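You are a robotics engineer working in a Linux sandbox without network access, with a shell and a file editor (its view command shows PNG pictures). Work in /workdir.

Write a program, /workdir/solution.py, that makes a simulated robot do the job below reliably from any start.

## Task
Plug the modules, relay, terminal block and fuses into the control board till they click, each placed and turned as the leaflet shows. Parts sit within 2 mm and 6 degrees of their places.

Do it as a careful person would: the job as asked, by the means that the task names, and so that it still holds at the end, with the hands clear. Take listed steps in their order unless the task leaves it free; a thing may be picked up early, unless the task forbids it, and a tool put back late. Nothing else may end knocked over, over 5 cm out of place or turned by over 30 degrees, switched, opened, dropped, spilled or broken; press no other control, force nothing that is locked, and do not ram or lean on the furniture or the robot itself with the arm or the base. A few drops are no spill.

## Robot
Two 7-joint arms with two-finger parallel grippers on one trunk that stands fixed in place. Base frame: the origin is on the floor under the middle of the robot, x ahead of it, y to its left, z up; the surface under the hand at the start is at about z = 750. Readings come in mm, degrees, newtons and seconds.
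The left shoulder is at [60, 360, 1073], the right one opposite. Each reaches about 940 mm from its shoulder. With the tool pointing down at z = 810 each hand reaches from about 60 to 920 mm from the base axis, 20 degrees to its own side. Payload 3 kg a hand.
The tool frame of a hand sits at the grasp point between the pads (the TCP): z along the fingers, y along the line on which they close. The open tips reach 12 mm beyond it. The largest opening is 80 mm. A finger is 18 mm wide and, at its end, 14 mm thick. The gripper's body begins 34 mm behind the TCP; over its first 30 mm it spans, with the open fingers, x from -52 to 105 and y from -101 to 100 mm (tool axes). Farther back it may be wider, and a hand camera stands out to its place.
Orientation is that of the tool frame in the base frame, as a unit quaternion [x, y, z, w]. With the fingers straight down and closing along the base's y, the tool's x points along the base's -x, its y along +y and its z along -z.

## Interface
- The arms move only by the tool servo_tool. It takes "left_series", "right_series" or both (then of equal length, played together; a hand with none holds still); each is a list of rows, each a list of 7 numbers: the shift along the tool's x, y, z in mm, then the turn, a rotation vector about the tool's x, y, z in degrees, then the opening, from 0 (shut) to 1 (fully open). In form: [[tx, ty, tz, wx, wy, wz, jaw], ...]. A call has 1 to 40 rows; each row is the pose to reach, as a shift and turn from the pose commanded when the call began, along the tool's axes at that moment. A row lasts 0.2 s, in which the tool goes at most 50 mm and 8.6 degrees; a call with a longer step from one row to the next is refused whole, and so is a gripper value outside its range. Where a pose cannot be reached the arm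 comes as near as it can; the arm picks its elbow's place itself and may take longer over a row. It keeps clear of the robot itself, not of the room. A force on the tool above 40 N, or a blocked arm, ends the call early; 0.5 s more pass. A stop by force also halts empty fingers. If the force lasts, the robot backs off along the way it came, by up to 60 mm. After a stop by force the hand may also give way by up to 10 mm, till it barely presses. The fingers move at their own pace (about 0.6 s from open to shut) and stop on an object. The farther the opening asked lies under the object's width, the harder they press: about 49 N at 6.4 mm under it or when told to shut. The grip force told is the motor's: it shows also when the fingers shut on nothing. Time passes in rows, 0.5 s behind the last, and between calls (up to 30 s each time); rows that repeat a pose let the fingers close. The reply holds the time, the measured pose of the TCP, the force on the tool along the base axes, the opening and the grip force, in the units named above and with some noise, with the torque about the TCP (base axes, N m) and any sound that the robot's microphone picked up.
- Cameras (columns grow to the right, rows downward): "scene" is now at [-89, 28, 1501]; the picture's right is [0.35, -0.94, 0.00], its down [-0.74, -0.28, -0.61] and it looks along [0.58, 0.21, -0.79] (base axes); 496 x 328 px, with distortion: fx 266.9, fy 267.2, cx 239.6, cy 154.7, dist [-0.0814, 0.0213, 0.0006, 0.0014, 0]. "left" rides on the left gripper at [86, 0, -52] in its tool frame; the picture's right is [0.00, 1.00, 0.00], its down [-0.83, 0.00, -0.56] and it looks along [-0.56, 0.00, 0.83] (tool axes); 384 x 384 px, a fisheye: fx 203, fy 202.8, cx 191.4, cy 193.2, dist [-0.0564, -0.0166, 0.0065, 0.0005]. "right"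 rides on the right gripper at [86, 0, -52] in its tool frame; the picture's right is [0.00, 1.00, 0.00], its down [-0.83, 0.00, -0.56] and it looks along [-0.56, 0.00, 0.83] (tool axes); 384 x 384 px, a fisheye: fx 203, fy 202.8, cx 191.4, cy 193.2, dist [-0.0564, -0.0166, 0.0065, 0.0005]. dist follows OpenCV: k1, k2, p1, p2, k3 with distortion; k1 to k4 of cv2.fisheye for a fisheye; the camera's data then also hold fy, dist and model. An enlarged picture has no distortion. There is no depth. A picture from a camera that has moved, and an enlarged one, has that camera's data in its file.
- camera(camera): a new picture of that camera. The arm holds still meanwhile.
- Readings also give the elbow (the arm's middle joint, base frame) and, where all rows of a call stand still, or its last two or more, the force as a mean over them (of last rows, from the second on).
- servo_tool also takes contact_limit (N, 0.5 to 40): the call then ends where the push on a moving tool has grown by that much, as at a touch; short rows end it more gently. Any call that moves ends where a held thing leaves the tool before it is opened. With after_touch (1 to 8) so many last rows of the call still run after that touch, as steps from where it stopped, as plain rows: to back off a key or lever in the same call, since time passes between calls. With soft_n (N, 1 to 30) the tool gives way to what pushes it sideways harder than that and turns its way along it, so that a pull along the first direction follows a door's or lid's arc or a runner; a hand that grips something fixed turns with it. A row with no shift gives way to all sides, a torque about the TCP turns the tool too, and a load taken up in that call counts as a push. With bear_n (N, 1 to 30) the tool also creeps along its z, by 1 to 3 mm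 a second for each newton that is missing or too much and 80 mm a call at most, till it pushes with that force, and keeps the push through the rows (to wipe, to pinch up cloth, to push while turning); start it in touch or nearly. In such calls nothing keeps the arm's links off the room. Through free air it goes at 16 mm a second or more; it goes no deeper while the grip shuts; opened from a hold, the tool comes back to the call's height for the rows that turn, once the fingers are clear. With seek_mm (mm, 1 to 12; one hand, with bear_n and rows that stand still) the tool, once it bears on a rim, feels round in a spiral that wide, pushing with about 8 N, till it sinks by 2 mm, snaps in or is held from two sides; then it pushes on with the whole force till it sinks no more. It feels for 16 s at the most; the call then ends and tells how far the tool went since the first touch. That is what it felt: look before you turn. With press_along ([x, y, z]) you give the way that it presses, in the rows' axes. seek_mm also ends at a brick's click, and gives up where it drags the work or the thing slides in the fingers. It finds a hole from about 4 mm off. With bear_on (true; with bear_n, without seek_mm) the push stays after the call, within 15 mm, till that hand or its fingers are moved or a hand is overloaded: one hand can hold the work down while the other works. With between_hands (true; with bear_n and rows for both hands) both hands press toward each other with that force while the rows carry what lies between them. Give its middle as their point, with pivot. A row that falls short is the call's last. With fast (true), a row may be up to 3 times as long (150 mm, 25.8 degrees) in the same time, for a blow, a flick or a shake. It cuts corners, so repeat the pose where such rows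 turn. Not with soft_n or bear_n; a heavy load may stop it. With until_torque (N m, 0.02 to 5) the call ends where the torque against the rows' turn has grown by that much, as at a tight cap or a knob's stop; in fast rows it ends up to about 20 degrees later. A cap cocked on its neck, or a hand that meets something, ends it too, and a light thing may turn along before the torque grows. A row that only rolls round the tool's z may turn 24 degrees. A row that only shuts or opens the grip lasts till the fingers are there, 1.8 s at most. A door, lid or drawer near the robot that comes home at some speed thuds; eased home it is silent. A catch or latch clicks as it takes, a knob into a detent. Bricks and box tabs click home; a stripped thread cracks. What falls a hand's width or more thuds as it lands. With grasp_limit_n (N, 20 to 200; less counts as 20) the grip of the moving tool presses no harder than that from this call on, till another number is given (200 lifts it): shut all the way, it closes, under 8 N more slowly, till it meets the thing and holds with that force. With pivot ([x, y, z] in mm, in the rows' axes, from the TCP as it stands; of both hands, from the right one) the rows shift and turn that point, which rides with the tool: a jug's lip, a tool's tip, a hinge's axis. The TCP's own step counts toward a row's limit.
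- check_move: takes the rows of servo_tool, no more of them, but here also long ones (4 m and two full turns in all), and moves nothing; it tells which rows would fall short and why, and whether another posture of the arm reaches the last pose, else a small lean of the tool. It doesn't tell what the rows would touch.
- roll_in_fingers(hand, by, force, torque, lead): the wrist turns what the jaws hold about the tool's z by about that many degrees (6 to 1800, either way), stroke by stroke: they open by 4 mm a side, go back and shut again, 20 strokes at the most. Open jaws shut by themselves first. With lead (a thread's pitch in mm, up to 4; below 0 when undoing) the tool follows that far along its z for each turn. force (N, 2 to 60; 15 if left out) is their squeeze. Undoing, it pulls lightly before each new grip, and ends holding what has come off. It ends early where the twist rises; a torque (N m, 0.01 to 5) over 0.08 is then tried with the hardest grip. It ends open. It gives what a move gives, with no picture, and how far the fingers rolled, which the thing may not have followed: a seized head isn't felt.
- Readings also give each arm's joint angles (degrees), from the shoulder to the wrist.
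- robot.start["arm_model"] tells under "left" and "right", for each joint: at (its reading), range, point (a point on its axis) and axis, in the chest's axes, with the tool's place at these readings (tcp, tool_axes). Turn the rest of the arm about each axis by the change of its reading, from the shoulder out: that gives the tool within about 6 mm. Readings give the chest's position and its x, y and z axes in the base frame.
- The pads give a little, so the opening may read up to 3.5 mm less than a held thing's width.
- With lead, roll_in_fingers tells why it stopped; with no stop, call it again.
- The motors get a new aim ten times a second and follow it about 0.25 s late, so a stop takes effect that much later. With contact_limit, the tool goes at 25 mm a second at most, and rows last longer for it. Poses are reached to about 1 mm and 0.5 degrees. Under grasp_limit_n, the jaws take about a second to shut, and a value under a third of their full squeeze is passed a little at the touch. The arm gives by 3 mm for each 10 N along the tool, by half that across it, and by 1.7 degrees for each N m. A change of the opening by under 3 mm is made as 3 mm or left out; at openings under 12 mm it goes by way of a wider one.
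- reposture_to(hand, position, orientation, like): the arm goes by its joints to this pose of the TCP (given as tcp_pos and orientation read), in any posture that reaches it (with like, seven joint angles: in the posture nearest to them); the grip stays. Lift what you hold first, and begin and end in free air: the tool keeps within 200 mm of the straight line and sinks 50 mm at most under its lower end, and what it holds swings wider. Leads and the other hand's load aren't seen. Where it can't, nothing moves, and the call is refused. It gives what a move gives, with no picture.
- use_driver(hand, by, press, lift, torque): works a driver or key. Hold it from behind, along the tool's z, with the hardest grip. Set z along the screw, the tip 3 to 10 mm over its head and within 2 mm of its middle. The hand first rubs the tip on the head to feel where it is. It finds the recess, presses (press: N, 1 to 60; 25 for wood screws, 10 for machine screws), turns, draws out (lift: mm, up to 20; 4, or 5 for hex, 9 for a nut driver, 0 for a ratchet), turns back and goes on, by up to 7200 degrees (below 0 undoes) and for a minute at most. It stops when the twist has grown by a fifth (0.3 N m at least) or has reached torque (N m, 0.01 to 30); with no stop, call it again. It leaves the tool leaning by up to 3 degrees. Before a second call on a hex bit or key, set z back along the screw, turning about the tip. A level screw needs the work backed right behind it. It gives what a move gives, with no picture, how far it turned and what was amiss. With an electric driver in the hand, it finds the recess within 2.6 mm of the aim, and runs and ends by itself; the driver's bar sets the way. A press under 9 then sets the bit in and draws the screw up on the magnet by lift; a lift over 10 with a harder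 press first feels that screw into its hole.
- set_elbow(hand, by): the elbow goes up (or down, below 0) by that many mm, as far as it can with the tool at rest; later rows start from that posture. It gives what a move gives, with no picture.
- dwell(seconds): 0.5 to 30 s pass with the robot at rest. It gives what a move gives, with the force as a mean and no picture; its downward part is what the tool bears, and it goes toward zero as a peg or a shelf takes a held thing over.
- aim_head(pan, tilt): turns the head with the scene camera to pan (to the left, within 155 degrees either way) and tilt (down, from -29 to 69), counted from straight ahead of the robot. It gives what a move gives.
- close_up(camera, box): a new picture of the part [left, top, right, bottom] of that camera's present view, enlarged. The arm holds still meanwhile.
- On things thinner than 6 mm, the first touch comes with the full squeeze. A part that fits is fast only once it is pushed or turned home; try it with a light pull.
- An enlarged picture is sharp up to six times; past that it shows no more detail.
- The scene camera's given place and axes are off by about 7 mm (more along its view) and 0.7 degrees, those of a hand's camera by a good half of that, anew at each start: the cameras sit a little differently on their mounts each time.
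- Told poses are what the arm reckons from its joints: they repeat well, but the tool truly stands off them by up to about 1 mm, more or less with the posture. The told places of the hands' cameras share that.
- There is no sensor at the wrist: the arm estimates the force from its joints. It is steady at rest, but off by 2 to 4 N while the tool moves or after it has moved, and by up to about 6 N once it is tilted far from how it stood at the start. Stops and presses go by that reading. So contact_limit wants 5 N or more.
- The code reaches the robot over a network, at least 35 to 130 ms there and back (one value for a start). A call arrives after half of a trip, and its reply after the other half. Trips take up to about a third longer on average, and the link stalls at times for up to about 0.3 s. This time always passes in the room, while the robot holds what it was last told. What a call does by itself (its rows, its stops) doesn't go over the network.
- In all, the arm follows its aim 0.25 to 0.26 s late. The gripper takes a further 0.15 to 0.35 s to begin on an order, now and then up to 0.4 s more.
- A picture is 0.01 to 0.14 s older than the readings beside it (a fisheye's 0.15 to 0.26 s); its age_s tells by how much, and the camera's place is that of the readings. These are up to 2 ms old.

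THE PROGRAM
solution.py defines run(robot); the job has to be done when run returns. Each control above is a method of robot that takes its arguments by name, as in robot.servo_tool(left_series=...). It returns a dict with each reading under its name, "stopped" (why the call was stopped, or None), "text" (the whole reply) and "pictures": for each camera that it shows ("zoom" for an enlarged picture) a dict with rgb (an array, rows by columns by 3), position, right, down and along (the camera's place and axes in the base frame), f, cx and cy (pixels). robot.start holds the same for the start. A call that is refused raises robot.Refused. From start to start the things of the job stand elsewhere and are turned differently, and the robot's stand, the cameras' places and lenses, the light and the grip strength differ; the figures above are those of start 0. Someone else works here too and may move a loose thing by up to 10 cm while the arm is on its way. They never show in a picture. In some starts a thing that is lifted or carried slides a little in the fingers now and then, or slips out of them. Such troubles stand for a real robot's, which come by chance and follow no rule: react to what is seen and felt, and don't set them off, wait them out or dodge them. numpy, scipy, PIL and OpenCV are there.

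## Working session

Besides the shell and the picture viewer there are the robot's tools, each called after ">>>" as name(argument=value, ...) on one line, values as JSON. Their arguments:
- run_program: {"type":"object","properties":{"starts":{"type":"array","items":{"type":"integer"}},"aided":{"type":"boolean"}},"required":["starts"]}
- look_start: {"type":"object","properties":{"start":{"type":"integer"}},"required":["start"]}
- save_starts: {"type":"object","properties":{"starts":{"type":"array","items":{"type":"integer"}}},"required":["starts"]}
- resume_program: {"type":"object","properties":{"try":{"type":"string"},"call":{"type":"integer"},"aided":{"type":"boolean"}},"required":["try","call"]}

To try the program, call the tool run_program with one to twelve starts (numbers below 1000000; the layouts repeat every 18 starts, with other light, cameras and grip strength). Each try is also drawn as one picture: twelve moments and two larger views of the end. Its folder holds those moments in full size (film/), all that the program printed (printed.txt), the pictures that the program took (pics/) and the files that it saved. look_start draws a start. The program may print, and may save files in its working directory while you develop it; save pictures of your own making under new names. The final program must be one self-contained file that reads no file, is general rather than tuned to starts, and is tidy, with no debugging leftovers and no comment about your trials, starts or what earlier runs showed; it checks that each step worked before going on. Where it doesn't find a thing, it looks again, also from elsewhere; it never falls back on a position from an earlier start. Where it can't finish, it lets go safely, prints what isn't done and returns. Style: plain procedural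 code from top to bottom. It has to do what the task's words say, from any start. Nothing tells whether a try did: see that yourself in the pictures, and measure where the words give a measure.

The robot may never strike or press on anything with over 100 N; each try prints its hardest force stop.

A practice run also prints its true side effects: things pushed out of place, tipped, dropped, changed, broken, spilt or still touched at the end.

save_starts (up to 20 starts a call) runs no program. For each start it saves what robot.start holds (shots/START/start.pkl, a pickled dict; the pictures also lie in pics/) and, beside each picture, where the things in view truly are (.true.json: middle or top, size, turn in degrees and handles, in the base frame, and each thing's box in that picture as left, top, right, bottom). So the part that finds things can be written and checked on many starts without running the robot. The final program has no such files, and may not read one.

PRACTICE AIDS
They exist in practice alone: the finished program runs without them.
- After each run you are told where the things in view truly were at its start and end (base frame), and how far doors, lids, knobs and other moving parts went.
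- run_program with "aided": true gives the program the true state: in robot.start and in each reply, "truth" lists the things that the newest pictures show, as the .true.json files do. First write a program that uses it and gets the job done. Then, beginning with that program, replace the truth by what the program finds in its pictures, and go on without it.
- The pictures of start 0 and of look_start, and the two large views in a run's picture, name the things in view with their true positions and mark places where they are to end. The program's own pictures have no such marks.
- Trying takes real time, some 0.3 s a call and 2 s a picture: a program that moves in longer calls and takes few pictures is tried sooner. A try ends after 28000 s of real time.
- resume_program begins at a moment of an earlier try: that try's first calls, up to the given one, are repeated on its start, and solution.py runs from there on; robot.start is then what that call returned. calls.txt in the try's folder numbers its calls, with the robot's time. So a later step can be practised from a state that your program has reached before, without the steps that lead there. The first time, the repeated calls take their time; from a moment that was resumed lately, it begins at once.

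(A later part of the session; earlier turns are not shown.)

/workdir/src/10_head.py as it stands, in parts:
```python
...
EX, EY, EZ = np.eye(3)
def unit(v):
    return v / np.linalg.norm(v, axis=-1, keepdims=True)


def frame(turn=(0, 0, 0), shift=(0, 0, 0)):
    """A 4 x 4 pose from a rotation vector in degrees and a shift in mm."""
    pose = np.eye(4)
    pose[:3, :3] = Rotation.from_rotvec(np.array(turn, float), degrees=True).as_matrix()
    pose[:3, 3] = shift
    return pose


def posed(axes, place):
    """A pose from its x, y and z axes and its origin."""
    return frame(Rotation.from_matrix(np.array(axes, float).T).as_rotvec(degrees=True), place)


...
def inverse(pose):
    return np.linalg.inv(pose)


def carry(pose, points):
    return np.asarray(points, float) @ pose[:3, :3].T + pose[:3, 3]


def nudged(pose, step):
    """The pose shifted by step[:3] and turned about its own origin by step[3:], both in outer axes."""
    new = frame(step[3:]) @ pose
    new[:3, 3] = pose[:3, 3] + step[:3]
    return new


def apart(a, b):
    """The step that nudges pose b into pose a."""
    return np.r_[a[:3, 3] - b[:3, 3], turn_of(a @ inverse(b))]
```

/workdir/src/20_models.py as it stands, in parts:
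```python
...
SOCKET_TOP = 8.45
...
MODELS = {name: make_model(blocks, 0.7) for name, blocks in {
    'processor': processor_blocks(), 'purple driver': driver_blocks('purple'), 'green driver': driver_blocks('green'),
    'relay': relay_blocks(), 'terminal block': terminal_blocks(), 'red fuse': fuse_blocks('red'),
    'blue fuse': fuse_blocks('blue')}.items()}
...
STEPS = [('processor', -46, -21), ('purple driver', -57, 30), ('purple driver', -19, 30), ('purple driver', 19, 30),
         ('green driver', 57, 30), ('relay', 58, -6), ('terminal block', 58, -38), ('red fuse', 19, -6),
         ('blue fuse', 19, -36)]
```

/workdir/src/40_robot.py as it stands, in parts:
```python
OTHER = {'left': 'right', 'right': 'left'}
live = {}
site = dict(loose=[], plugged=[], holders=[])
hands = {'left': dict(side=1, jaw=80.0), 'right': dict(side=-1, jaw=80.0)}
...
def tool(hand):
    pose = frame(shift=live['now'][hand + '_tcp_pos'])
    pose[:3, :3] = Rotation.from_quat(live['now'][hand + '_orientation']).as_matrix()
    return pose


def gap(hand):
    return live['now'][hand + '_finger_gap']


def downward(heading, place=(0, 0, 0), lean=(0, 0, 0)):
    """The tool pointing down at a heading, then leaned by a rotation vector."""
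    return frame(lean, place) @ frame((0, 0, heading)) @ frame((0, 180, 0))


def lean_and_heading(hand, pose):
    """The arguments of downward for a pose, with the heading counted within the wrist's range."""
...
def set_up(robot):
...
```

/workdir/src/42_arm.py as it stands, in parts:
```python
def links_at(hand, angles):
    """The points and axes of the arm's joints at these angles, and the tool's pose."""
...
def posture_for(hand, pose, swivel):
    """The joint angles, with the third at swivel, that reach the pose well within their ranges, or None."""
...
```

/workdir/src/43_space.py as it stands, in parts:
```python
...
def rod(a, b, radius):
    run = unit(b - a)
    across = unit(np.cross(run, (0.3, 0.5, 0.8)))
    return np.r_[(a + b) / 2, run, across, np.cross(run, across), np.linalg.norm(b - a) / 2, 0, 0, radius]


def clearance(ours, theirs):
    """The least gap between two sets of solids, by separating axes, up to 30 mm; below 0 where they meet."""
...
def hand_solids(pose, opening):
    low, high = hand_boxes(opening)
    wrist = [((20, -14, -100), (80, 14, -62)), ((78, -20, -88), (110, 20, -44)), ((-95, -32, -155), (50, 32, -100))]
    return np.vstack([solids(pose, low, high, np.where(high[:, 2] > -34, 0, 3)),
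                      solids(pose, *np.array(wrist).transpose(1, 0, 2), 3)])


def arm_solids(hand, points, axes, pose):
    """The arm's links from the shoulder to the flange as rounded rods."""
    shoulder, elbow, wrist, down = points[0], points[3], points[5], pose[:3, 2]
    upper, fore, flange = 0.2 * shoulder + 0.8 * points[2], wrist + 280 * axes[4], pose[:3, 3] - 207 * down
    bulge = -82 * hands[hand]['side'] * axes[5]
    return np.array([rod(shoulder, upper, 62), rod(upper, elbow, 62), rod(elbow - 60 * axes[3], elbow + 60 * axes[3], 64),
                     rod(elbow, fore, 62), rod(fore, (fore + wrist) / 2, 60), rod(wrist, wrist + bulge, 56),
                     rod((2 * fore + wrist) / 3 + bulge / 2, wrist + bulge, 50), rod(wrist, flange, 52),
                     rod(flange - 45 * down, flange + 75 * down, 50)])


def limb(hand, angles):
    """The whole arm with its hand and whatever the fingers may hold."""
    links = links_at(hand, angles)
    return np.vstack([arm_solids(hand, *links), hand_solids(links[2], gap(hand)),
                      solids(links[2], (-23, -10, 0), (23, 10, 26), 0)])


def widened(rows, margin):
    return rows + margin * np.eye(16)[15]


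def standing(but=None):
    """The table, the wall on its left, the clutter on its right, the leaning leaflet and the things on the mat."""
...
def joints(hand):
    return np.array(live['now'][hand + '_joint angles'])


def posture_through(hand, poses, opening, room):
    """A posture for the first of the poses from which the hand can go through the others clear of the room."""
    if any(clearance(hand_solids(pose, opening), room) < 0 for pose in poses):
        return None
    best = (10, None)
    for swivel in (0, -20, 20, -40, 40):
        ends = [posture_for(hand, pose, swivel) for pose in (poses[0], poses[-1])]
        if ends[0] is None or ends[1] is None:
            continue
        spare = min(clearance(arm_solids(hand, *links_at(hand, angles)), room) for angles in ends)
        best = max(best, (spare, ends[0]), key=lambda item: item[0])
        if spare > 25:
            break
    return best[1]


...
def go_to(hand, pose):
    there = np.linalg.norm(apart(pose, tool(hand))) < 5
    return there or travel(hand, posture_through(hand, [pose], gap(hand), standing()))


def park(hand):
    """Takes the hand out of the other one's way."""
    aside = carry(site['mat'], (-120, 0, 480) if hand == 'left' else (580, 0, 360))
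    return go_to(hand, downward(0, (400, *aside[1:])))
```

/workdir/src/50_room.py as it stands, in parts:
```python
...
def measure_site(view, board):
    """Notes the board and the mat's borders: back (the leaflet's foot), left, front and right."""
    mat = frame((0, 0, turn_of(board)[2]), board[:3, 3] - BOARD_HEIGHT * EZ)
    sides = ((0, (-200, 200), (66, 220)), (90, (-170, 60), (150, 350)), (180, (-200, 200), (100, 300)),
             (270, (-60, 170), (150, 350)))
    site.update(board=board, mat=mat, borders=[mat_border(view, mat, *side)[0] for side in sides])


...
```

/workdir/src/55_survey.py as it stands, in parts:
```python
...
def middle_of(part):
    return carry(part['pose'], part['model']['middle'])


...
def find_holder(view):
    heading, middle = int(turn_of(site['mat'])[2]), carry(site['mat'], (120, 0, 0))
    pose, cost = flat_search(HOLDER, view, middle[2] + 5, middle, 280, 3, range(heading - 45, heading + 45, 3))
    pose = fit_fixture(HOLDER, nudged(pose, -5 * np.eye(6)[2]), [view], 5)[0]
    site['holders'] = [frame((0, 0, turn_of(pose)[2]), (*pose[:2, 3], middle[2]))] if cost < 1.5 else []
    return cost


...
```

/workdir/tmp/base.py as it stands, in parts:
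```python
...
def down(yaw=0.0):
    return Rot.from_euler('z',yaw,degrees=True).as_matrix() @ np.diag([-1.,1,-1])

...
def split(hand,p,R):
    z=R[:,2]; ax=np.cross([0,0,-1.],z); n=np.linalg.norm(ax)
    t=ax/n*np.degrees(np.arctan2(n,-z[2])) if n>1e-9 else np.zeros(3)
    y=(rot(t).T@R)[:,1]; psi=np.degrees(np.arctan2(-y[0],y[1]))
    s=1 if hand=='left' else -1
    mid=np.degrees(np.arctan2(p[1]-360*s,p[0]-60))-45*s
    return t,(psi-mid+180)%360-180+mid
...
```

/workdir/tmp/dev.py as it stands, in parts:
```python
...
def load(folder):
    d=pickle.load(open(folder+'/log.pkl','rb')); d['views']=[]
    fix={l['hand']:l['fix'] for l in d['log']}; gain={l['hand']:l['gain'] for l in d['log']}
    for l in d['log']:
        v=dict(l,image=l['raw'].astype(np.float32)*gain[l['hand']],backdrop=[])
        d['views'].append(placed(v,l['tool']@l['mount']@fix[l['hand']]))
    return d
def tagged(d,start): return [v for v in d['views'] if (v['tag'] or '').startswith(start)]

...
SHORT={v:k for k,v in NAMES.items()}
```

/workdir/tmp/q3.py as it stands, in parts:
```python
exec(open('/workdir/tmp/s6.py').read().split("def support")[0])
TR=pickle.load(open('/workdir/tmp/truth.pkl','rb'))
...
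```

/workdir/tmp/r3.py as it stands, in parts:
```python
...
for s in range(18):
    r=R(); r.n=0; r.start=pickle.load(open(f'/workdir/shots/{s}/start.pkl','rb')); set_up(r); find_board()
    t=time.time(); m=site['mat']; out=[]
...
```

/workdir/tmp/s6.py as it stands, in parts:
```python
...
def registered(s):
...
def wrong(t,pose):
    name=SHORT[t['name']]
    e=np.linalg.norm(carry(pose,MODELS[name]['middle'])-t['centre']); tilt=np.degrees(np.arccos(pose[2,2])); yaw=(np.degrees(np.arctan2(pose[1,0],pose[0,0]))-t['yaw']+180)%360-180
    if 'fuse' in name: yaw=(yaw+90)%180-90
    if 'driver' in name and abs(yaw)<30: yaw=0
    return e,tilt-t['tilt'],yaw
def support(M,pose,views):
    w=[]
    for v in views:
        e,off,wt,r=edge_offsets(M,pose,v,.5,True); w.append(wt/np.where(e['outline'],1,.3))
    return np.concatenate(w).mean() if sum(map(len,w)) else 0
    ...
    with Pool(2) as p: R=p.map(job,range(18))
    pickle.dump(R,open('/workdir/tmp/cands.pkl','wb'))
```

```bash
cd /workdir && cat > src/60_grips.py <<'E'
# For each kind of part: how far up it the giving pads reach, how far down it the taking tips reach, and the headings
# at which those may take it.
HOLDS = {'processor': (4.0, 0.7, (0, 180)), 'driver': (5.5, 7.5, (90, -90, 0, 180)), 'relay': (6.0, 8.0, (0, 180, 90, -90)),
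         'block': (4.5, 6.5, (90, -90, 0, 180)), 'fuse': (5.0, 6.5, (0, 180))}
HOVER, NEAR = 70, 26


def holds(part):
    return HOLDS[part['name'].split()[-1]]


def backed(pose, mm):
    return pose @ frame(shift=(0, 0, -mm))


def raised(pose, mm):
    return frame(shift=(0, 0, mm)) @ pose


def lowest(part):
    return carry(part['pose'], part['model']['points'])[:, 2].min()


def rested(part):
    """The part set exactly on the mat, unless it lies on something higher."""
    height = lowest(part) - site['mat'][2, 3]
    return dict(part, pose=raised(part['pose'], -height)) if height < 2.5 else part


def grip_at(part, pose, use, spare):
    """The tool's pose in the part's frame, moved sideways onto the middle of what lies between the pads."""
    points = carry(inverse(pose) @ part['pose'], part['model']['points'])
    ys = points[(np.abs(points[:, 0]) < 10) & (points[:, 2] < 12.3), 1]
    return dict(at=inverse(part['pose']) @ pose @ frame(shift=(0, (ys.max() + ys.min()) / 2, 0)), use=use,
                width=np.ptp(ys), opening=max(np.ptp(ys) + 2 * spare, 13))


def off_the_floor(part, pose, opening):
    tips = [(x, y * (opening / 2 + 14), 12) for x in (-9, 9) for y in (-1, 1)]
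    return raised(pose, max(0, lowest(part) + 0.5 - carry(pose, tips)[:, 2].min()))


def top_grips(part):
    """The grips from which the part can be plugged in."""
    _, tip, headings = holds(part)
    return [grip_at(part, part['pose'] @ downward(heading, (0, 0, tip + 12)), 'plug', spare)
            for spare in (5, 3) for heading in headings]


def side_grips(part):
    """The grips on the foot of a part that lies on its side, which leave its top free for the other hand."""
    k = np.abs(part['pose'][2, :2]).argmax()
    up, half = np.eye(3)[k] * np.sign(part['pose'][2, k]), part['model']['high'][:, k].max()
    corner = posed([-EZ, np.cross(up, EZ), -up], up * (4 - half + (2.5 if half > 4 else 0)) + holds(part)[0] * EZ)
    for rise, lean, spare in itertools.product((0, 3.5, 7), (10, 20, 30, 0), (5, 2.5)) if half > 4 else [(0, 0, 5), (0, 0, 2.5)]:
        pose = part['pose'] @ frame(shift=up * rise) @ corner @ frame((0, -lean, 0)) @ frame(shift=(9, 0, -8))
        grip = grip_at(part, pose, 'give', spare)
        yield grip_at(part, off_the_floor(part, part['pose'] @ grip['at'], grip['opening']), 'give', spare)


def loose_grips(part):
    """Any grips that will do for moving the part, the surest first."""
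    model, axes = part['model'], part['pose'][:3, :3]
    low, high = np.maximum(model['low'].min(0), (-99, -99, 0)), model['high'].max(0)
    body = carry(part['pose'], low + (high - low) * (np.indices((6, 6, 6)).reshape(3, -1).T + 0.5) / 6)
    level = axes[:, np.abs(axes[2]).argmin()]
    ways = itertools.product(np.degrees(np.arctan2(level[1], level[0])) + np.arange(0, 360, 15), (0, -17, 17), (0, -20, 20, 40))
    scored = []
    for heading, tilt, lean in ways:
        turn = downward(heading, body.mean(0)) @ frame((tilt, 0, 0)) @ frame((0, -lean, 0))
        askew = np.degrees(np.arccos(np.minimum(np.abs(turn[:3, 1] @ axes), 1)))
        for along, rise in itertools.product((0, -5, 5), (0, 4, 8)) if askew.min() < 36 else []:
            pose = raised(off_the_floor(part, turn @ frame(shift=(along, 0, -3)), 30), rise)
            local = carry(inverse(pose), body)
            bite = ((np.abs(local[:, 0]) < 9) & (local[:, 2] < 12)).mean()
            if bite > 0.25:
                upturned = axes[2, 2] < -0.7
                scored.append(((askew + (0, 0, 25)).min() + abs(lean + 20 * upturned) / 4 + abs(tilt) / 2 - 40 * bite, pose))
    for _, pose in sorted(scored, key=lambda item: item[0]):
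        yield from (grip_at(part, pose, 'move', spare) for spare in (5, 2.5))


def room_for(hand, part):
    """All that the hand has to keep clear of, with the other arm parked."""
    return np.vstack([standing(part), widened(limb(OTHER[hand], hands[OTHER[hand]]['parked']), 15)])


def picking(hand, part, grip, room):
    """The posture over the part from which the hand can come down into the grip, or None."""
    pose = rested(part)['pose'] @ grip['at']
    return posture_through(hand, [backed(pose, mm) for mm in (HOVER, 40, 20, 8, 0)], grip['opening'], room)


def plugging(seat, grip, room):
    """The left arm's posture over the socket from which it can plug the part in and let go, or None."""
    return posture_through('left', [raised(seat @ grip['at'], mm) for mm in (45, 20, 0)], grip['width'] + 6, room)


def direct_plans(part, seat, rooms):
    """The ways to pick the part up that lead on to the socket without putting it down."""
    upright = part['pose'][2, 2]
    if upright > 0.85:
        yield from (('left', grip) for grip in top_grips(part) if plugging(seat, grip, rooms['left']) is not None)
    elif abs(upright) < 0.7:
        yield from (('right', grip) for grip in side_grips(rested(part)))


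def first_plan(part, plans, rooms):
    for hand, grip in plans:
        posture = picking(hand, part, grip, rooms[hand])
        if posture is not None:
            return dict(grip, hand=hand, posture=posture)
    return None


def plan_pick(part, seat):
    rooms = {hand: room_for(hand, part) for hand in hands}
    moves = ((hand, grip) for grip in loose_grips(rested(part)) for hand in ('right', 'left'))
    return first_plan(part, itertools.chain(direct_plans(part, seat, rooms), moves), rooms)
E
python3 - <<'E'
p='/workdir/src/43_space.py'
s=open(p).read()
s=s.replace('''    if any(clearance(hand_solids(pose, opening), room) < 0 for pose in poses):
        return None
''','''    far = max(np.linalg.norm(pose[:3, 3] - 200 * pose[:3, 2] - hands[hand]['shoulder']) for pose in poses) > REACH
    if far or any(clearance(hand_solids(pose, opening), room) < 0 for pose in poses[::-1]):
        return None
''')
s=s.replace('''    return go_to(hand, downward(0, (400, *aside[1:])))''','''    return go_to(hand, downward(0, (400, *aside[1:])))


REACH=800''')
open(p,'w').write(s)
E
cat > tmp/off.py <<'E'
exec(open('/workdir/tmp/s6.py').read().split("def support")[0])
import time
if not os.path.exists('/workdir/tmp/poses.pkl'):
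    R=pickle.load(open('/workdir/tmp/cands.pkl','rb')); out=[]
    for res in R:
        L=[]
        for t,C in res:
            good=[c for c in C if (lambda e:e[0]<7 and abs(e[1])<12 and abs(e[2])<15)(wrong(t,c[0]))] or C
            pose=max(good,key=lambda c:c[1])[0]; M=MODELS[SHORT[t['name']]]
            L.append((SHORT[t['name']],nudged(pose,np.r_[np.array(t['centre'])-carry(pose,M['middle']),0,0,0]),len(good)<len(C)))
        out.append(L)
    pickle.dump(out,open('/workdir/tmp/poses.pkl','wb'))
POSES=pickle.load(open('/workdir/tmp/poses.pkl','rb'))
class Fake:
    class Refused(Exception): pass
    def reposture_to(s,hand,position,orientation,like):
        n=dict(live['now']); n[hand+'_tcp_pos']=position; n[hand+'_orientation']=orientation; n[hand+'_joint angles']=like; n['stopped']=None; s.n+=1; return n
def world(s):
    r=Fake(); r.n=0; r.start=pickle.load(open(f'/workdir/shots/{s}/start.pkl','rb')); set_up(r)
    d=registered(s); V=tagged(d,'whole'); measure_site(V[1],d['board']); site['plugged']=[]; site['loose']=[]; find_holder(V[1])
    site['loose']=[dict(name=n,model=MODELS[n],pose=p) for n,p,_ in POSES[s]]
    for h in ('right','left'):
        assert park(h); hands[h]['parked']=joints(h)
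    return r
def seat_of(k): return site['board']@frame(shift=(*STEPS[k][1:],SOCKET_TOP))
def tell(part,plan):
    if plan is None: return 'NONE'
    T=part['pose']@plan['at']; lh=lean_and_heading(plan['hand'],T)
    a=np.degrees(np.arccos(np.abs(plan['at'][:3,1]).max()))
    return plan['hand'][0]+plan['use'][0]+('' if plan['use']!='move' and np.linalg.norm(lh[:2])<15 else '[l%d a%d%s]'%(np.linalg.norm(lh[:2]),a,'XYZ'[np.abs(plan['at'][:3,1]).argmax()]))
E
cat > tmp/q4.py <<'E'
exec(open('/workdir/tmp/off.py').read())
world(0)
print(hands['right']['model']['range'])
for z in(765,850):
  for r in range(700,860,10):
    a=posture_for('right',downward(45,np.r_[hands['right']['shoulder'][:2]+r*unit(np.array([1,1.])),z]),0)
    if a is None: print(z,r); break
def job(s):
    world(s); t=time.time(); out=[]
    for k,(name,_,_) in enumerate(STEPS):
        part=max((p for p in site['loose'] if p['name']==name),key=lambda p:-p['pose'][1,3])
        out.append(name[:2]+':'+tell(part,plan_pick(part,seat_of(k))))
        site['loose']=[p for p in site['loose'] if p is not part]; site['plugged'].append(dict(part,pose=seat_of(k)))
    return ' '.join([str(s)]+out+['%.0fs'%(time.time()-t)]+['bad '+n for n,_,g in POSES[s] if not g])
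with Pool(2) as p: print('\n'.join(p.map(job,range(18))))
E
python3 tmp/q4.py
```

```text
[[-164.0, 164.0], [-99.0, 99.0], [-164.0, 164.0], [6.0, 174.0], [-164.0, 164.0], [-33.0, 179.0], [-209.0, 119.0]]
765 800
850 810
0 pr:lp pu:lm[l0 a1Y] pu:lm[l0 a0Y] pu:lm[l0 a0Y] gr:lm[l0 a0Y] re:lm[l19 a0X] te:lm[l17 a13Z] re:lm[l0 a0X] bl:NONE 5s
1 pr:lp pu:lm[l0 a0Y] pu:lm[l0 a0Y] pu:NONE gr:lm[l20 a0Y] re:lm[l0 a3X] te:lm[l0 a0X] re:lm[l0 a1X] bl:lm[l0 a1X] 3s bad blue fuse
2 pr:lp pu:lm[l0 a0Y] pu:lm[l0 a0Y] pu:lm[l0 a0Y] gr:lm[l0 a0Y] re:rg te:lm[l0 a15X] re:lm[l0 a0X] bl:lm[l20 a18X] 2s
3 pr:lp pu:rg pu:lm[l0 a10Z] pu:lm[l0 a2Y] gr:lm[l0 a0Y] re:lm[l0 a3X] te:lm[l0 a5X] re:lm[l0 a4X] bl:lm[l0 a3Z] 2s
4 pr:lp pu:lm[l0 a0Y] pu:lm[l0 a0Y] pu:lm[l0 a8Z] gr:lm[l0 a0Y] re:lm[l0 a2Z] te:lm[l19 a15X] re:lm[l0 a0X] bl:rg 3s
5 pr:lp pu:lm[l0 a0Y] pu:rg pu:lm[l0 a0Y] gr:lm[l0 a0Y] re:lm[l20 a0X] te:lm[l19 a0X] re:lm[l0 a0X] bl:lm[l0 a1X] 2s
6 pr:lp pu:lm[l0 a0Y] pu:lm[l0 a8Z] pu:lm[l19 a0Y] gr:lm[l0 a8Y] re:lm[l0 a15Z] te:rg re:lm[l19 a15X] bl:lm[l0 a15X] 2s bad green driver
7 pr:lp pu:lm[l0 a0Y] pu:lm[l0 a0Y] pu:lm[l19 a31Z] gr:lm[l0 a0Y] re:rg te:lm[l20 a30X] re:NONE bl:lm[l0 a1X] 3s
8 pr:lp pu:rg pu:lm[l0 a30Y] pu:lm[l0 a0Y] gr:lm[l0 a2Y] re:rm[l0 a6X] te:lm[l0 a1Z] re:lm[l0 a0X] bl:lm[l0 a3Z] 3s
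9 pr:lp pu:lm[l0 a0Y] pu:lm[l0 a30Y] pu:lm[l0 a0Y] gr:lm[l0 a0Y] re:lm[l0 a0X] te:lm[l0 a0X] re:lm[l0 a0X] bl:lm[l20 a2Z] 3s
10 pr:lp pu:rg pu:lm[l0 a17Z] pu:lm[l0 a0Y] gr:lm[l20 a15Y] re:lm[l0 a3X] te:lm[l0 a0Z] re:NONE bl:lm[l0 a2X] 2s
11 pr:lp pu:rg pu:lm[l0 a9Z] pu:NONE gr:lm[l0 a1Y] re:lm[l0 a5X] te:lm[l0 a10X] re:lm[l0 a4X] bl:NONE 4s
12 pr:lp pu:lm[l0 a0Y] pu:lm[l0 a15Y] pu:lm[l20 a15Y] gr:lm[l0 a0Y] re:lm[l19 a0X] te:lm[l0 a0X] re:lm[l0 a0X] bl:lm[l0 a0X] 3s
13 pr:lp pu:lm[l19 a0Y] pu:lm[l19 a0Y] pu:lm[l0 a17Z] gr:lm[l0 a0Y] re:lm[l0 a0X] te:lm[l0 a1Z] re:rg bl:lm[l19 a15X] 6s
14 pr:lp pu:rm[l0 a0Y] pu:lm[l19 a0Y] pu:lm[l20 a15Y] gr:lm[l0 a0Y] re:lm[l20 a1X] te:rg re:lm[l0 a4X] bl:lm[l20 a30X] 2s
15 pr:lm[l20 a0X] pu:rm[l19 a2Y] pu:rm[l20 a4Y] pu:lm[l0 a0Y] gr:lm[l0 a30Y] re:lm[l19 a1X] te:rg re:lm[l20 a7X] bl:lm[l20 a15X] 6s
16 pr:lp pu:lm[l0 a9Z] pu:lm[l0 a0Y] pu:lm[l20 a1Y] gr:lm[l0 a0Y] re:lm[l0 a0X] te:lm[l0 a2Z] re:lm[l0 a0X] bl:lm[l0 a0X] 5s
17 pr:lp pu:lm[l0 a0Y] pu:lm[l19 a30Y] pu:lm[l20 a9Z] gr:lm[l0 a30Y] re:rg te:lm[l0 a0X] re:lm[l0 a0X] bl:lm[l0 a1X] 2s<string>:29: RuntimeWarning: invalid value encountered in arccos
<string>:29: RuntimeWarning: invalid value encountered in arccos
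```

```bash
cd /workdir && cat > tmp/q5.py <<'E'
exec(open('/workdir/tmp/off.py').read())
def why(hand,part,grip):
    room=room_for(hand,part); pose=rested(part)['pose']@grip['at']; out=[]
    for mm in(0,70):
        H=hand_solids(backed(pose,mm),grip['opening'])
        c=[(round(clearance(H[i:i+1],room[j:j+1]),1),i,j) for i in range(len(H)) for j in range(len(room))]; out.append(min(c))
    for sw in(0,-40,40):
        a=posture_for(hand,pose,sw)
        if a is None: out.append(None); continue
        A=arm_solids(hand,*links_at(hand,a)); out.append(min((round(clearance(A[i:i+1],room[j:j+1])),i,j) for i in range(len(A)) for j in range(len(room))))
    return [o and tuple(map(float,o)) for o in out],len(room)
if __name__=='__main__':
  for s in map(int,sys.argv[1:]):
    world(s)
    for part in site['loose']:
        if part['name']=='processor': continue
        g=next(side_grips(rested(part))); print(s,part['name'],carry(inverse(site['mat']),middle_of(part)).round(),lean_and_heading('right',part['pose']@g['at']).round(),*why('right',part,g))
E
python3 tmp/q5.py 0 13
```

```text
0 purple driver [-158.   35.    7.] [ 0. -0.  0. 51.] [(1.7, 2.0, 0.0), (14.0, 10.0, 1.0), None, None, None] 59
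0 purple driver [-133.  -53.    7.] [ -0.   0.   0. 223.] [(1.7, 5.0, 0.0), (29.9, 9.0, 1.0), None, None, None] 59
0 purple driver [ 194. -158.    7.] [  1.   3.   0. 131.] [(0.6, 2.0, 0.0), (30.0, 0.0, 0.0), (-95.0, 3.0, 0.0), (-63.0, 3.0, 0.0), (-71.0, 3.0, 0.0)] 59
0 green driver [ -47. -113.    7.] [ 0. -0.  0. 56.] [(1.8, 2.0, 0.0), (30.0, 0.0, 0.0), None, None, None] 59
0 red fuse [183. -96.   2.] [ -4.  -0.   0. -77.] [(0.2, 5.0, 0.0), (30.0, 0.0, 0.0), None, (-48.0, 3.0, 0.0), None] 59
0 blue fuse [168.  45.   7.] [  3.   0.   0. 100.] [(-37.2, 0.0, 3.0), (-7.7, 0.0, 3.0), (-61.0, 3.0, 3.0), (-97.0, 3.0, 3.0), (-23.0, 4.0, 20.0)] 59
0 relay [  60. -163.    8.] [ -2. -10.   0. -11.] [(0.2, 5.0, 0.0), (30.0, 0.0, 0.0), (-64.0, 3.0, 0.0), (-51.0, 3.0, 33.0), (-21.0, 3.0, 0.0)] 59
0 terminal block [112.  59.  10.] [ 10.  12.   0. 206.] [(-42.4, 9.0, 3.0), (-28.5, 9.0, 3.0), (-94.0, 3.0, 3.0), (-126.0, 3.0, 3.0), (-54.0, 3.0, 3.0)] 59
13 purple driver [ -20. -143.    7.] [-0. -0.  0. -1.] [(1.6, 5.0, 0.0), (30.0, 0.0, 0.0), None, None, None] 59
13 purple driver [-73. -80.   7.] [ 1. -1.  0. 64.] [(-6.8, 2.0, 20.0), (30.0, 0.0, 0.0), None, None, None] 59
13 purple driver [ 172. -157.    7.] [ -0.   1.   0. 214.] [(1.4, 5.0, 0.0), (30.0, 0.0, 0.0), (-73.0, 3.0, 0.0), (-48.0, 3.0, 20.0), (-44.0, 3.0, 33.0)] 59
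13 green driver [ 182. -109.    7.] [  0.   2.   0. 176.] [(0.6, 5.0, 36.0), (30.0, 0.0, 0.0), (-70.0, 3.0, 0.0), (-48.0, 3.0, 37.0), (-48.0, 3.0, 33.0)] 59
13 red fuse [  36. -129.    2.] [-0. -4.  0. 16.] [(0.2, 5.0, 0.0), (30.0, 0.0, 0.0), (-34.0, 3.0, 31.0), (-14.0, 3.0, 4.0), (17.0, 3.0, 0.0)] 59
13 blue fuse [-151. -170.    2.] [ -2.   2.   0. 238.] [(-2.3, 9.0, 1.0), (-4.5, 9.0, 1.0), None, None, None] 59
13 relay [ 223. -117.    8.] [  0. -15.   0.   2.] [(0.2, 5.0, 0.0), (30.0, 0.0, 0.0), (-98.0, 3.0, 0.0), (-91.0, 3.0, 0.0), (-58.0, 3.0, 0.0)] 59
13 terminal block [113.  -5.   6.] [  1. -11.   0.   4.] [(-8.4, 5.0, 20.0), (30.0, 0.0, 0.0), (-65.0, 3.0, 19.0), (-37.0, 3.0, 19.0), (-31.0, 3.0, 5.0)] 59
```

```bash
cd /workdir && cat > tmp/q6.py <<'E'
exec(open('/workdir/tmp/off.py').read())
world(0)
for h in('left','right'):
    sd=hands[h]['side']
    a=posture_for(h,downward(0,(560,360*sd,800)),0); P,A,T=links_at(h,a); print(h,a); print(np.c_[P,A])
E
python3 tmp/q6.py
```

```text
left [ -0.01  22.14   0.   136.52   0.01  21.33  -0.01]
[[  59.97  359.99 1073.1     0.      0.     -1.  ]
 [  59.97  359.99 1073.1     0.      1.      0.  ]
 [ 179.05  359.97 1365.83   -0.38    0.     -0.93]
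 [ 255.45  359.92 1334.68    0.      1.      0.  ]
 [ 472.04  359.97 1007.01   -0.36   -0.      0.93]
 [ 472.04  359.97 1007.01   -0.      1.     -0.  ]
 [ 559.97  359.97  900.     -0.      0.      1.  ]]
right [  0.03  22.14   0.   136.5    0.01  21.36  -0.01]
[[  59.83 -360.01 1073.1     0.      0.      1.  ]
 [  59.83 -360.01 1073.1    -0.      1.      0.  ]
 [ 179.   -359.98 1365.77    0.38    0.      0.93]
 [ 255.29 -359.99 1334.66   -0.      1.     -0.  ]
 [ 472.02 -360.03 1007.05    0.36   -0.     -0.93]
 [ 472.02 -360.03 1007.05    0.      1.     -0.  ]
 [ 560.03 -360.04  900.      0.     -0.     -1.  ]]
```

```bash
cd /workdir && python3 - <<'E'
p='/workdir/src/43_space.py'
s=open(p).read()
s=s.replace('''    upper, fore, flange = 0.2 * shoulder + 0.8 * points[2], wrist + 280 * axes[4], pose[:3, 3] - 207 * down
    bulge = -82 * hands[hand]['side'] * axes[5]
''','''    upper, flange = 0.2 * shoulder + 0.8 * points[2], pose[:3, 3] - 207 * down
    fore, bulge = wrist + 280 * hands[hand]['side'] * axes[4], -82 * hands[hand]['side'] * axes[5]
''')
open(p,'w').write(s)
E
sed -i 's/a=np.degrees(np.arccos(np.abs(plan\[.at.\]\[:3,1\]).max()))/a=np.degrees(np.arccos(min(1,np.abs(plan["at"][:3,1]).max())))/' tmp/off.py; python3 tmp/q4.py
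```

```text
[[-164.0, 164.0], [-99.0, 99.0], [-164.0, 164.0], [6.0, 174.0], [-164.0, 164.0], [-33.0, 179.0], [-209.0, 119.0]]
765 800
850 810
0 pr:lp pu:rg pu:lm[l0 a0Y] pu:lm[l0 a0Y] gr:rg re:rg te:rm[l17 a13Z] re:rg bl:NONE 7s
1 pr:lp pu:rg pu:lm[l0 a0Y] pu:NONE gr:rm[l20 a0Y] re:rg te:lm[l0 a0X] re:lm[l0 a1X] bl:lm[l0 a1X] 2s bad blue fuse
2 pr:lp pu:lm[l0 a0Y] pu:lm[l0 a0Y] pu:lm[l0 a0Y] gr:rg re:rg te:rg re:lm[l0 a0X] bl:rm[l20 a18X] 2s
3 pr:lp pu:rg pu:lm[l0 a10Z] pu:lm[l0 a2Y] gr:lm[l0 a0Y] re:rg te:lm[l0 a5X] re:rg bl:lm[l0 a3Z] 2s
4 pr:lp pu:rg pu:rg pu:lm[l0 a8Z] gr:rg re:rm[l0 a2Z] te:rm[l19 a15X] re:rg bl:rg 1s
5 pr:lp pu:rg pu:rg pu:lm[l0 a0Y] gr:lm[l0 a0Y] re:rg te:rg[l20 a0X] re:lm[l0 a0X] bl:rm[l0 a1X] 2s
6 pr:lp pu:rg pu:lm[l0 a8Z] pu:lm[l19 a0Y] gr:rm[l0 a8Y] re:rm[l0 a15Z] te:rg re:lm[l19 a15X] bl:lm[l0 a15X] 2s bad green driver
7 pr:lp pu:lm[l0 a0Y] pu:lm[l0 a0Y] pu:lm[l19 a31Z] gr:rg re:rg te:rm[l20 a30X] re:NONE bl:rm[l0 a1X] 3s
8 pr:lp pu:rg pu:rm[l0 a30Y] pu:lm[l0 a0Y] gr:rg re:rm[l0 a6X] te:rg re:rg bl:rm[l0 a3Z] 1s
9 pr:lp pu:rg pu:lm[l0 a30Y] pu:lm[l0 a0Y] gr:rg re:rm[l0 a0X] te:rg re:rg bl:lm[l20 a2Z] 2s
10 pr:lp pu:rg pu:lm[l0 a17Z] pu:lm[l0 a0Y] gr:lm[l20 a15Y] re:rg te:rm[l0 a0Z] re:NONE bl:rg 3s
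11 pr:lp pu:rg pu:lm[l0 a9Z] pu:NONE gr:rg re:rg te:rg[l15 a0X] re:rg bl:NONE 6s
12 pr:lp pu:rg pu:lm[l0 a15Y] pu:lm[l20 a15Y] gr:rg re:rg te:rg re:rg bl:lm[l0 a0X] 1s
13 pr:lp pu:rg pu:lm[l19 a0Y] pu:lm[l0 a17Z] gr:rg re:rg te:rm[l0 a1Z] re:rg bl:lm[l19 a15X] 8s
14 pr:lp pu:rg pu:lm[l19 a0Y] pu:lm[l20 a15Y] gr:lm[l0 a0Y] re:rg te:rg re:rg bl:lm[l20 a30X] 3s
15 pr:rm[l0 a0X] pu:rg pu:rm[l20 a4Y] pu:lm[l0 a0Y] gr:lm[l0 a30Y] re:rg te:rg re:rm[l20 a7X] bl:rm[l20 a15X] 4s
16 pr:lp pu:rm[l0 a9Z] pu:rg pu:rg gr:rg re:rg te:lm[l0 a2Z] re:lm[l0 a0X] bl:rg 2s
17 pr:lp pu:rg pu:lm[l19 a30Y] pu:lm[l20 a9Z] gr:lm[l0 a30Y] re:rg te:lm[l0 a0X] re:rg bl:lm[l0 a1X] 3s
```

```bash
cd /workdir && python3 - <<'E'
p='/workdir/src/60_grips.py'
s=open(p).read()
s=s.replace("np.arange(0, 360, 15), (0, -17, 17), (0, -20, 20, 40))","np.arange(0, 360, 10), (0, -15, 15), (0, -12, -23, 15, 30, 43))")
s=s.replace("if askew.min() < 36 else []","if askew.min() < 46 else []")
open(p,'w').write(s)
E
cat > tmp/q7.py <<'E'
exec(open('/workdir/tmp/off.py').read())
def job(a):
    s,i=a; world(s); part=site['loose'][i]; out=[s,part['name'],carry(inverse(site['mat']),middle_of(part)).round()]
    k=[n for n,_,_ in STEPS].index(part['name'])
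    for full in(0,1):
        site['plugged']=[dict(name=n,model=MODELS[n],pose=seat_of(j)) for j,(n,_,_) in enumerate(STEPS[:k*full])]
        t=time.time(); out+=[tell(part,plan_pick(part,seat_of(k))),'%.0fs'%(time.time()-t)]
    return out
with Pool(2) as p:
    for o in p.map(job,[(0,6),(1,1),(7,5),(10,5),(11,0),(11,6)],1): print(*o)
E
python3 tmp/q7.py
```

```text
0 blue fuse [168.  45.   7.] NONE 1s NONE 2s
1 purple driver [-214. -178.    7.] NONE 3s NONE 4s
7 red fuse [51. 91.  2.] lm[l15 a10X] 0s NONE 1s
10 red fuse [74. 96.  2.] lm[l22 a30X] 1s lm[l15 a20Z] 1s
11 purple driver [-218.    7.    7.] NONE 3s NONE 3s
11 blue fuse [98. 45. 11.] NONE 1s NONE 2s
```

```bash
cd /workdir && cat > tmp/q8.py <<'E'
exec(open('/workdir/tmp/off.py').read())
for s,i in[(0,6),(1,1),(11,0),(11,6)]:
    world(s); part=site['loose'][i]; room=room_for('left',part); res=[]
    print(s,part['name'],[('%.0f'%-(inverse(b)@part['pose'])[1,3]) for b in site['borders']],'axes',(inverse(site['mat'])@part['pose'])[:3,:3].T.round(1).tolist())
    for n,g in enumerate(loose_grips(rested(part))):
        if n%2==0: continue
        pose=rested(part)['pose']@g['at']; H=hand_solids(pose,g['opening']); res.append((clearance(H,room),n,pose,g))
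    res.sort(key=lambda r:-r[0])
    for c,n,pose,g in res[:4]:
        H=hand_solids(pose,g['opening'])
        w=sorted((round(clearance(H[i:i+1],room[j:j+1]),1),i,j) for i in range(len(H)) for j in range(len(room)))[:2]
        A=[]
        for sw in(0,-40,40):
            a=posture_for('left',pose,sw)
            if a is None: A.append(None); continue
            S=arm_solids('left',*links_at('left',a)); A.append(min((round(clearance(S[i:i+1],room[j:j+1])),i,j) for i in range(len(S)) for j in range(len(room))))
        print('  ',n,lean_and_heading('left',pose).round(),[(float(a),b,c) for a,b,c in w],A)
E
python3 tmp/q8.py
```

```text
0 blue fuse ['50', '403', '230', '94'] axes [[0.2, -1.0, -0.0], [0.1, 0.0, 1.0], [-1.0, -0.2, 0.1]]
   697 [   8.  -22.    0. -160.] [(-0.7, 2, 21), (-0.7, 5, 21)] [(30, 0, 0), None, (30, 0, 0)]
   661 [  5. -30.   0.  10.] [(-0.7, 2, 21), (-0.7, 5, 21)] [None, (30, 0, 0), None]
   693 [   8.  -22.    0. -160.] [(-0.7, 2, 21), (-0.7, 5, 21)] [(30, 0, 0), None, (30, 0, 0)]
   567 [   4.  -23.    0. -170.] [(-0.7, 2, 21), (-0.7, 5, 21)] [(30, 0, 0), None, (30, 0, 0)]
1 purple driver ['364', '25', '7', '476'] axes [[-0.1, -0.0, 1.0], [-0.0, 1.0, -0.0], [-1.0, -0.0, -0.1]]
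   333 [30.  1.  0. 92.] [(-0.8, 9, 0), (0.0, 9, 34)] [None, None, None]
   623 [30. -4.  0. 82.] [(-0.8, 9, 0), (4.2, 2, 0)] [None, None, None]
   549 [30. -4.  0. 82.] [(-0.8, 9, 0), (4.2, 2, 0)] [None, None, None]
   625 [30. -4.  0. 82.] [(-0.8, 9, 0), (4.2, 2, 0)] [None, None, None]
11 purple driver ['125', '18', '196', '480'] axes [[-0.1, -0.1, 1.0], [-0.7, 0.7, -0.0], [-0.7, -0.7, -0.1]]
   3615 [30. -1.  0. 87.] [(-2.7, 9, 20), (-0.8, 9, 0)] [None, (30, 0, 0), None]
   2813 [30.  4.  0. 97.] [(-3.0, 9, 20), (-1.3, 10, 1)] [None, (30, 0, 0), None]
   3969 [29. -7.  0. 77.] [(-3.8, 9, 20), (-1.0, 10, 1)] [None, (30, 0, 0), None]
   3465 [ 28. -12.   0.  67.] [(-4.3, 10, 1), (-1.5, 9, 20)] [None, (30, 0, 0), None]
11 blue fuse ['61', '329', '227', '168'] axes [[-1.0, 0.3, 0.0], [-0.0, -0.1, 1.0], [0.3, 1.0, 0.1]]
   491 [ -17.  -16.    0. -226.] [(-0.4, 0, 3), (0.1, 2, 20)] [None, None, (-26, 2, 1)]
   309 [ -14.  -18.    0. -216.] [(-1.7, 2, 19), (0.1, 2, 20)] [None, None, (-24, 2, 1)]
   251 [ -9. -12.   0. -36.] [(-1.9, 5, 19), (0.1, 5, 20)] [(30, 0, 0), (30, 0, 0), (-8, 2, 1)]
   483 [ -17.  -16.    0. -226.] [(-3.5, 2, 19), (0.1, 2, 20)] [None, None, (-28, 2, 1)]
```

```bash
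cd /workdir && python3 - <<'E'
p='/workdir/src/60_grips.py'
s=open(p).read()
s=s.replace("(0, -12, -23, 15, 30, 43))","(0, -13, -25, 15, 30, 43))")
s=s.replace("@ frame((tilt, 0, 0)) @ frame((0, -lean, 0))","@ frame((tilt, 0, 0)) @ frame((0, lean, 0))")
open(p,'w').write(s)
E
python3 tmp/q7.py; python3 tmp/q8.py
```

```text
0 blue fuse [168.  45.   7.] NONE 1s NONE 1s
1 purple driver [-214. -178.    7.] lm[l25 a10Y] 1s lm[l25 a10Y] 1s
7 red fuse [51. 91.  2.] lm[l13 a10X] 1s NONE 1s
10 red fuse [74. 96.  2.] lm[l13 a30X] 1s lm[l13 a20Z] 1s
11 purple driver [-218.    7.    7.] lm[l25 a40Z] 3s lm[l25 a40Z] 3s
11 blue fuse [98. 45. 11.] NONE 2s NONE 1s
0 blue fuse ['50', '403', '230', '94'] axes [[0.2, -1.0, -0.0], [0.1, 0.0, 1.0], [-1.0, -0.2, 0.1]]
   787 [  10.  -28.    0. -160.] [(-0.7, 2, 21), (-0.7, 5, 21)] [(30, 0, 0), (30, 0, 0), (30, 0, 0)]
   715 [  8. -24.   0.  20.] [(-0.7, 2, 21), (-0.7, 5, 21)] [None, None, None]
   659 [   5.  -30.    0. -170.] [(-0.7, 2, 21), (-0.7, 5, 21)] [(30, 0, 0), (30, 0, 0), (30, 0, 0)]
   709 [  8. -24.   0.  20.] [(-0.7, 2, 21), (-0.7, 5, 21)] [None, None, None]
1 purple driver ['364', '25', '7', '476'] axes [[-0.1, -0.0, 1.0], [-0.0, 1.0, -0.0], [-1.0, -0.0, -0.1]]
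   289 [25.  1.  0. 92.] [(3.4, 10, 1), (4.2, 2, 0)] [None, (30, 0, 0), None]
   557 [25. -3.  0. 82.] [(1.7, 10, 1), (4.2, 2, 0)] [None, (30, 0, 0), None]
   285 [25. -3.  0. 82.] [(0.2, 2, 0), (0.2, 5, 0)] [None, (30, 0, 0), None]
   95 [25.  1.  0. 92.] [(0.2, 2, 0), (0.2, 5, 0)] [None, (30, 0, 0), None]
11 purple driver ['125', '18', '196', '480'] axes [[-0.1, -0.1, 1.0], [-0.7, 0.7, -0.0], [-0.7, -0.7, -0.1]]
   3481 [25. -1.  0. 87.] [(0.5, 10, 1), (0.6, 9, 20)] [None, (30, 0, 0), None]
   3149 [ 28.  -6.   0. 111.] [(-1.1, 9, 20), (-0.4, 10, 1)] [None, None, None]
   3739 [ 27. -11.   0. 101.] [(-2.6, 10, 1), (-1.1, 9, 20)] [None, None, None]
   2863 [25. -1.  0. 87.] [(-3.4, 9, 20), (0.2, 2, 0)] [None, (30, 0, 0), None]
11 blue fuse ['61', '329', '227', '168'] axes [[-1.0, 0.3, 0.0], [-0.0, -0.1, 1.0], [0.3, 1.0, 0.1]]
   605 [ -22.  -21.    0. -226.] [(0.1, 2, 20), (0.6, 2, 19)] [None, None, (-42, 2, 1)]
   405 [ -18.  -24.    0. -216.] [(-1.7, 2, 19), (0.1, 2, 20)] [None, None, (-36, 2, 1)]
   239 [ -8. -10.   0. -36.] [(-1.9, 5, 19), (0.1, 5, 20)] [(30, 0, 0), (30, 0, 0), (-3, 2, 1)]
   623 [ -22.  -21.    0. -226.] [(-3.2, 2, 19), (0.1, 2, 20)] [None, None, (-44, 2, 1)]
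```

```bash
cd /workdir && python3 - <<'E'
p='/workdir/src/60_grips.py'
s=open(p).read()
s=s.replace("(0, -13, -25, 15, 30, 43))","(0, -13, -25, -33, 15, 30, 43))").replace("(0, -5, 5), (0, 4, 8))","(0, -5, 5), (0, 1.5, 5, 10))")
s=s.replace("(10, 20, 30, 0), (5, 2.5)) if half > 4 else [(0, 0, 5), (0, 0, 2.5)]:","(10, 20), (5, 2.5)) if half > 4 else [(0, 0, 5), (0, 0, 2.5)]:")
s=s[:s.index('def plan_pick')]+'''def plan_pick(part, seat, like=None):
    """The best way to pick the part up, or None. With like, a way much like that earlier plan."""
    rooms = {hand: widened(room_for(hand, part), -1.5 if like else 0) for hand in hands}
    moves = ((hand, grip) for grip in loose_grips(rested(part)) for hand in ('right', 'left'))
    plans = itertools.chain(direct_plans(part, seat, rooms), moves)
    if like:
        plans = ((hand, grip) for hand, grip in plans if (hand, grip['use']) == (like['hand'], like['use'])
                 and close(part['pose'] @ grip['at'], like['pose'], 15, 15))
    return first_plan(part, plans, rooms)


def taking(part, grip, giver):
    """The left arm's posture from which it can take the part out of the right hand, or None."""
    room = np.vstack([standing(), arm_solids('right', *giver), widened(hand_solids(giver[2], gap('right')), -2.5)])
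    poses = [backed(part['pose'] @ grip['at'], mm) for mm in (HOVER, 40, 20, 0)]
    return posture_through('left', poses, grip['opening'], room)


def plan_handover(part, held, seat):
    """The right arm's posture in which it offers the part, low over the mat, or None."""
    room = room_for('right', part)
    grips = [grip for grip in top_grips(part) if plugging(seat, grip, room_for('left', part)) is not None]
    places = itertools.product((80, 110), (-110, -60), (100, 150, 50, 200, 0))
    for (z, y, x), swing, lean in itertools.product(places, (0, -25, 25), (45, 55)):
        pose = frame((0, 0, swing), carry(site['mat'], (x, y, z))) @ downward(90, lean=(lean, 0, 0))
        posture = posture_through('right', [pose, backed(pose, 60)], 34, room)
        if posture is not None:
            giver = links_at('right', posture)
            if any(taking(dict(part, pose=pose @ held), grip, giver) is not None for grip in grips):
                return posture
    return None


def plan_setting_down(hand, part, held, seat):
    """A free place on the mat from which the part can be picked up properly: the posture over it and the tool's pose."""
    rooms = {name: room_for(name, part) for name in hands}
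    places = [carry(site['mat'], (x, y, 0)) for x in range(-40, 231, 30) for y in (-100, -125, -150)]
    places.sort(key=lambda at: np.linalg.norm(at - hands['right']['shoulder']) + np.linalg.norm(at - middle_of(part)) / 2)
    for fussy, place, turn in itertools.product((True, False), places, (0, 45, -45, 90, -90, 135, -135, 180)):
        for tip in (65, 50) if part['pose'][2, 2] < -0.7 else (0,):
            laid = dict(part, pose=frame((0, 0, turn)) @ part['pose'] @ inverse(held) @ frame((0, tip, 0)) @ held)
            laid['pose'][:3, 3] += place - (*middle_of(laid)[:2], lowest(laid) - 1)
            free = rod(place + 8 * EZ, place + 20 * EZ, part['model']['radius'] + 16)
            pose = laid['pose'] @ inverse(held)
            if clearance(free[None], rooms[hand][1:]) < 0 or fussy and not first_plan(laid, direct_plans(laid, seat, rooms), rooms):
                continue
            posture = posture_through(hand, [raised(pose, mm) for mm in (40, 20, 1)], gap(hand) + 10, rooms[hand])
            if posture is not None:
                return posture, pose
    return None
'''
s=s.replace("return dict(grip, hand=hand, posture=posture)","return dict(grip, hand=hand, posture=posture, pose=part['pose'] @ grip['at'])")
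open(p,'w').write(s)
p='/workdir/src/10_head.py'
s=open(p).read()
s+='''

def close(a, b, mm, degrees):
    step = apart(a, b)
    return np.linalg.norm(step[:3]) < mm and np.linalg.norm(step[3:]) < degrees
'''
open(p,'w').write(s)
E
cat > tmp/q4.py <<'E'
exec(open('/workdir/tmp/off.py').read())
def job(s):
    world(s); t=time.time(); out=[]
    for k,(name,_,_) in enumerate(STEPS):
        part=max((p for p in site['loose'] if p['name']==name),key=lambda p:-p['pose'][1,3]); o=name[:2]+':'
        for _ in range(3):
            plan=plan_pick(part,seat_of(k)); o+=tell(part,plan)[:2]
            if plan is None or plan['use']=='plug': break
            live['now']=dict(live['now'],**{plan['hand']+'_finger_gap':plan['width']})
            held=inverse(plan['at']); site['loose']=[p for p in site['loose'] if p is not part]
            if plan['use']=='give':
                h=plan_handover(part,held,seat_of(k))
                if h is None: o+='NOH'
                else:
                    G=links_at('right',h); p=carry(inverse(site['mat']),G[2][:3,3]); q=dict(part,pose=G[2]@held)
                    g=next(g for g in top_grips(q) if plugging(seat_of(k),g,room_for('left',part)) is not None and taking(q,g,G) is not None)
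                    o+='(%.0f,%.0f,%.0f|%.0f)'%(*p,lean_and_heading('left',seat_of(k)@g['at'])[3])
                break
            r=plan_setting_down(plan['hand'],part,held,seat_of(k))
            if r is None: o+='NOPUT'; break
            part['pose']=r[1]@held; site['loose'].append(part); o+='>%.0f,%.0f '%tuple(carry(inverse(site['mat']),middle_of(part))[:2])
        out.append(o); live['now']=dict(live['now'],left_finger_gap=30,right_finger_gap=30)
        site['loose']=[p for p in site['loose'] if p is not part]; site['plugged'].append(dict(part,pose=seat_of(k)))
    return ' '.join([str(s)]+out+['%.0fs'%(time.time()-t)])
with Pool(2) as p: print('\n'.join(p.map(job,list(map(int,sys.argv[1:])) or range(18),1)))
E
python3 tmp/q4.py 0 1 3 15 13 10
```

```text
0 pr:lp pu:rg(100,-110,80|-0) pu:lm>230,-150 rg(100,-110,80|-0) pu:lm>230,-150 rg(100,-110,80|0) gr:rg(100,-110,80|-0) re:rg(100,-110,80|90) te:rm>230,-150 rg(100,-110,80|-0) re:rg(100,-110,80|90) bl:rm>230,-125 rg(100,-110,80|90) 8s
1 pr:lp pu:rg(100,-110,80|-0) pu:lm>140,-150 rg(100,-110,80|0) pu:lm>140,-150 rg(100,-110,80|-0) gr:lm>140,-150 rg(100,-110,80|0) re:rg(100,-110,80|90) te:lm>230,-150 rg(100,-110,80|0) re:lm>230,-150 rg(100,-110,80|90) bl:lm>230,-150 rm>230,-150 rm>230,-150  9s
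3 pr:lp pu:rg(100,-110,80|0) pu:lm>230,-150 rg(100,-110,80|-0) pu:lm>230,-150 rg(100,-110,80|0) gr:lm>230,-150 rg(100,-110,80|-0) re:rg(100,-110,80|90) te:lm>230,-150 rg(100,-110,80|-0) re:rg(100,-110,80|90) bl:lm>230,-150 rg(100,-110,80|90) 9s
15 pr:rm>230,-150 rm>230,-150 rm>230,-150  pu:rg(100,-110,80|-0) pu:lm>230,-150 rg(100,-110,80|-180) pu:lm>230,-100 rg(100,-110,80|-0) gr:lm>230,-100 rg(100,-110,80|0) re:rg(100,-110,80|90) te:rm>230,-150 rg(100,-110,80|-0) re:rm>230,-100 rg(100,-110,80|90) bl:rm>230,-100 rg(100,-110,80|90) 43s
13 pr:lp pu:rg(100,-110,80|0) pu:lm>140,-150 rg(100,-110,80|-0) pu:lm>140,-150 rg(100,-110,80|0) gr:rg(100,-110,80|0) re:rg(100,-110,80|90) te:rm>230,-150 rg(100,-110,80|0) re:rg(100,-110,80|90) bl:lm>230,-150 rg(100,-110,80|90) 13s
10 pr:lp pu:rg(100,-110,80|0) pu:lm>230,-150 rg(100,-110,80|-0) pu:lm>230,-150 rg(100,-110,80|-0) gr:lm>230,-150 rg(100,-110,80|-0) re:rm>230,-150 rg(100,-110,80|90) te:rm>230,-150 rg(100,-110,80|-0) re:lm>230,-150 rg(100,-110,80|-90) bl:rg(100,-110,80|90) 11s
```

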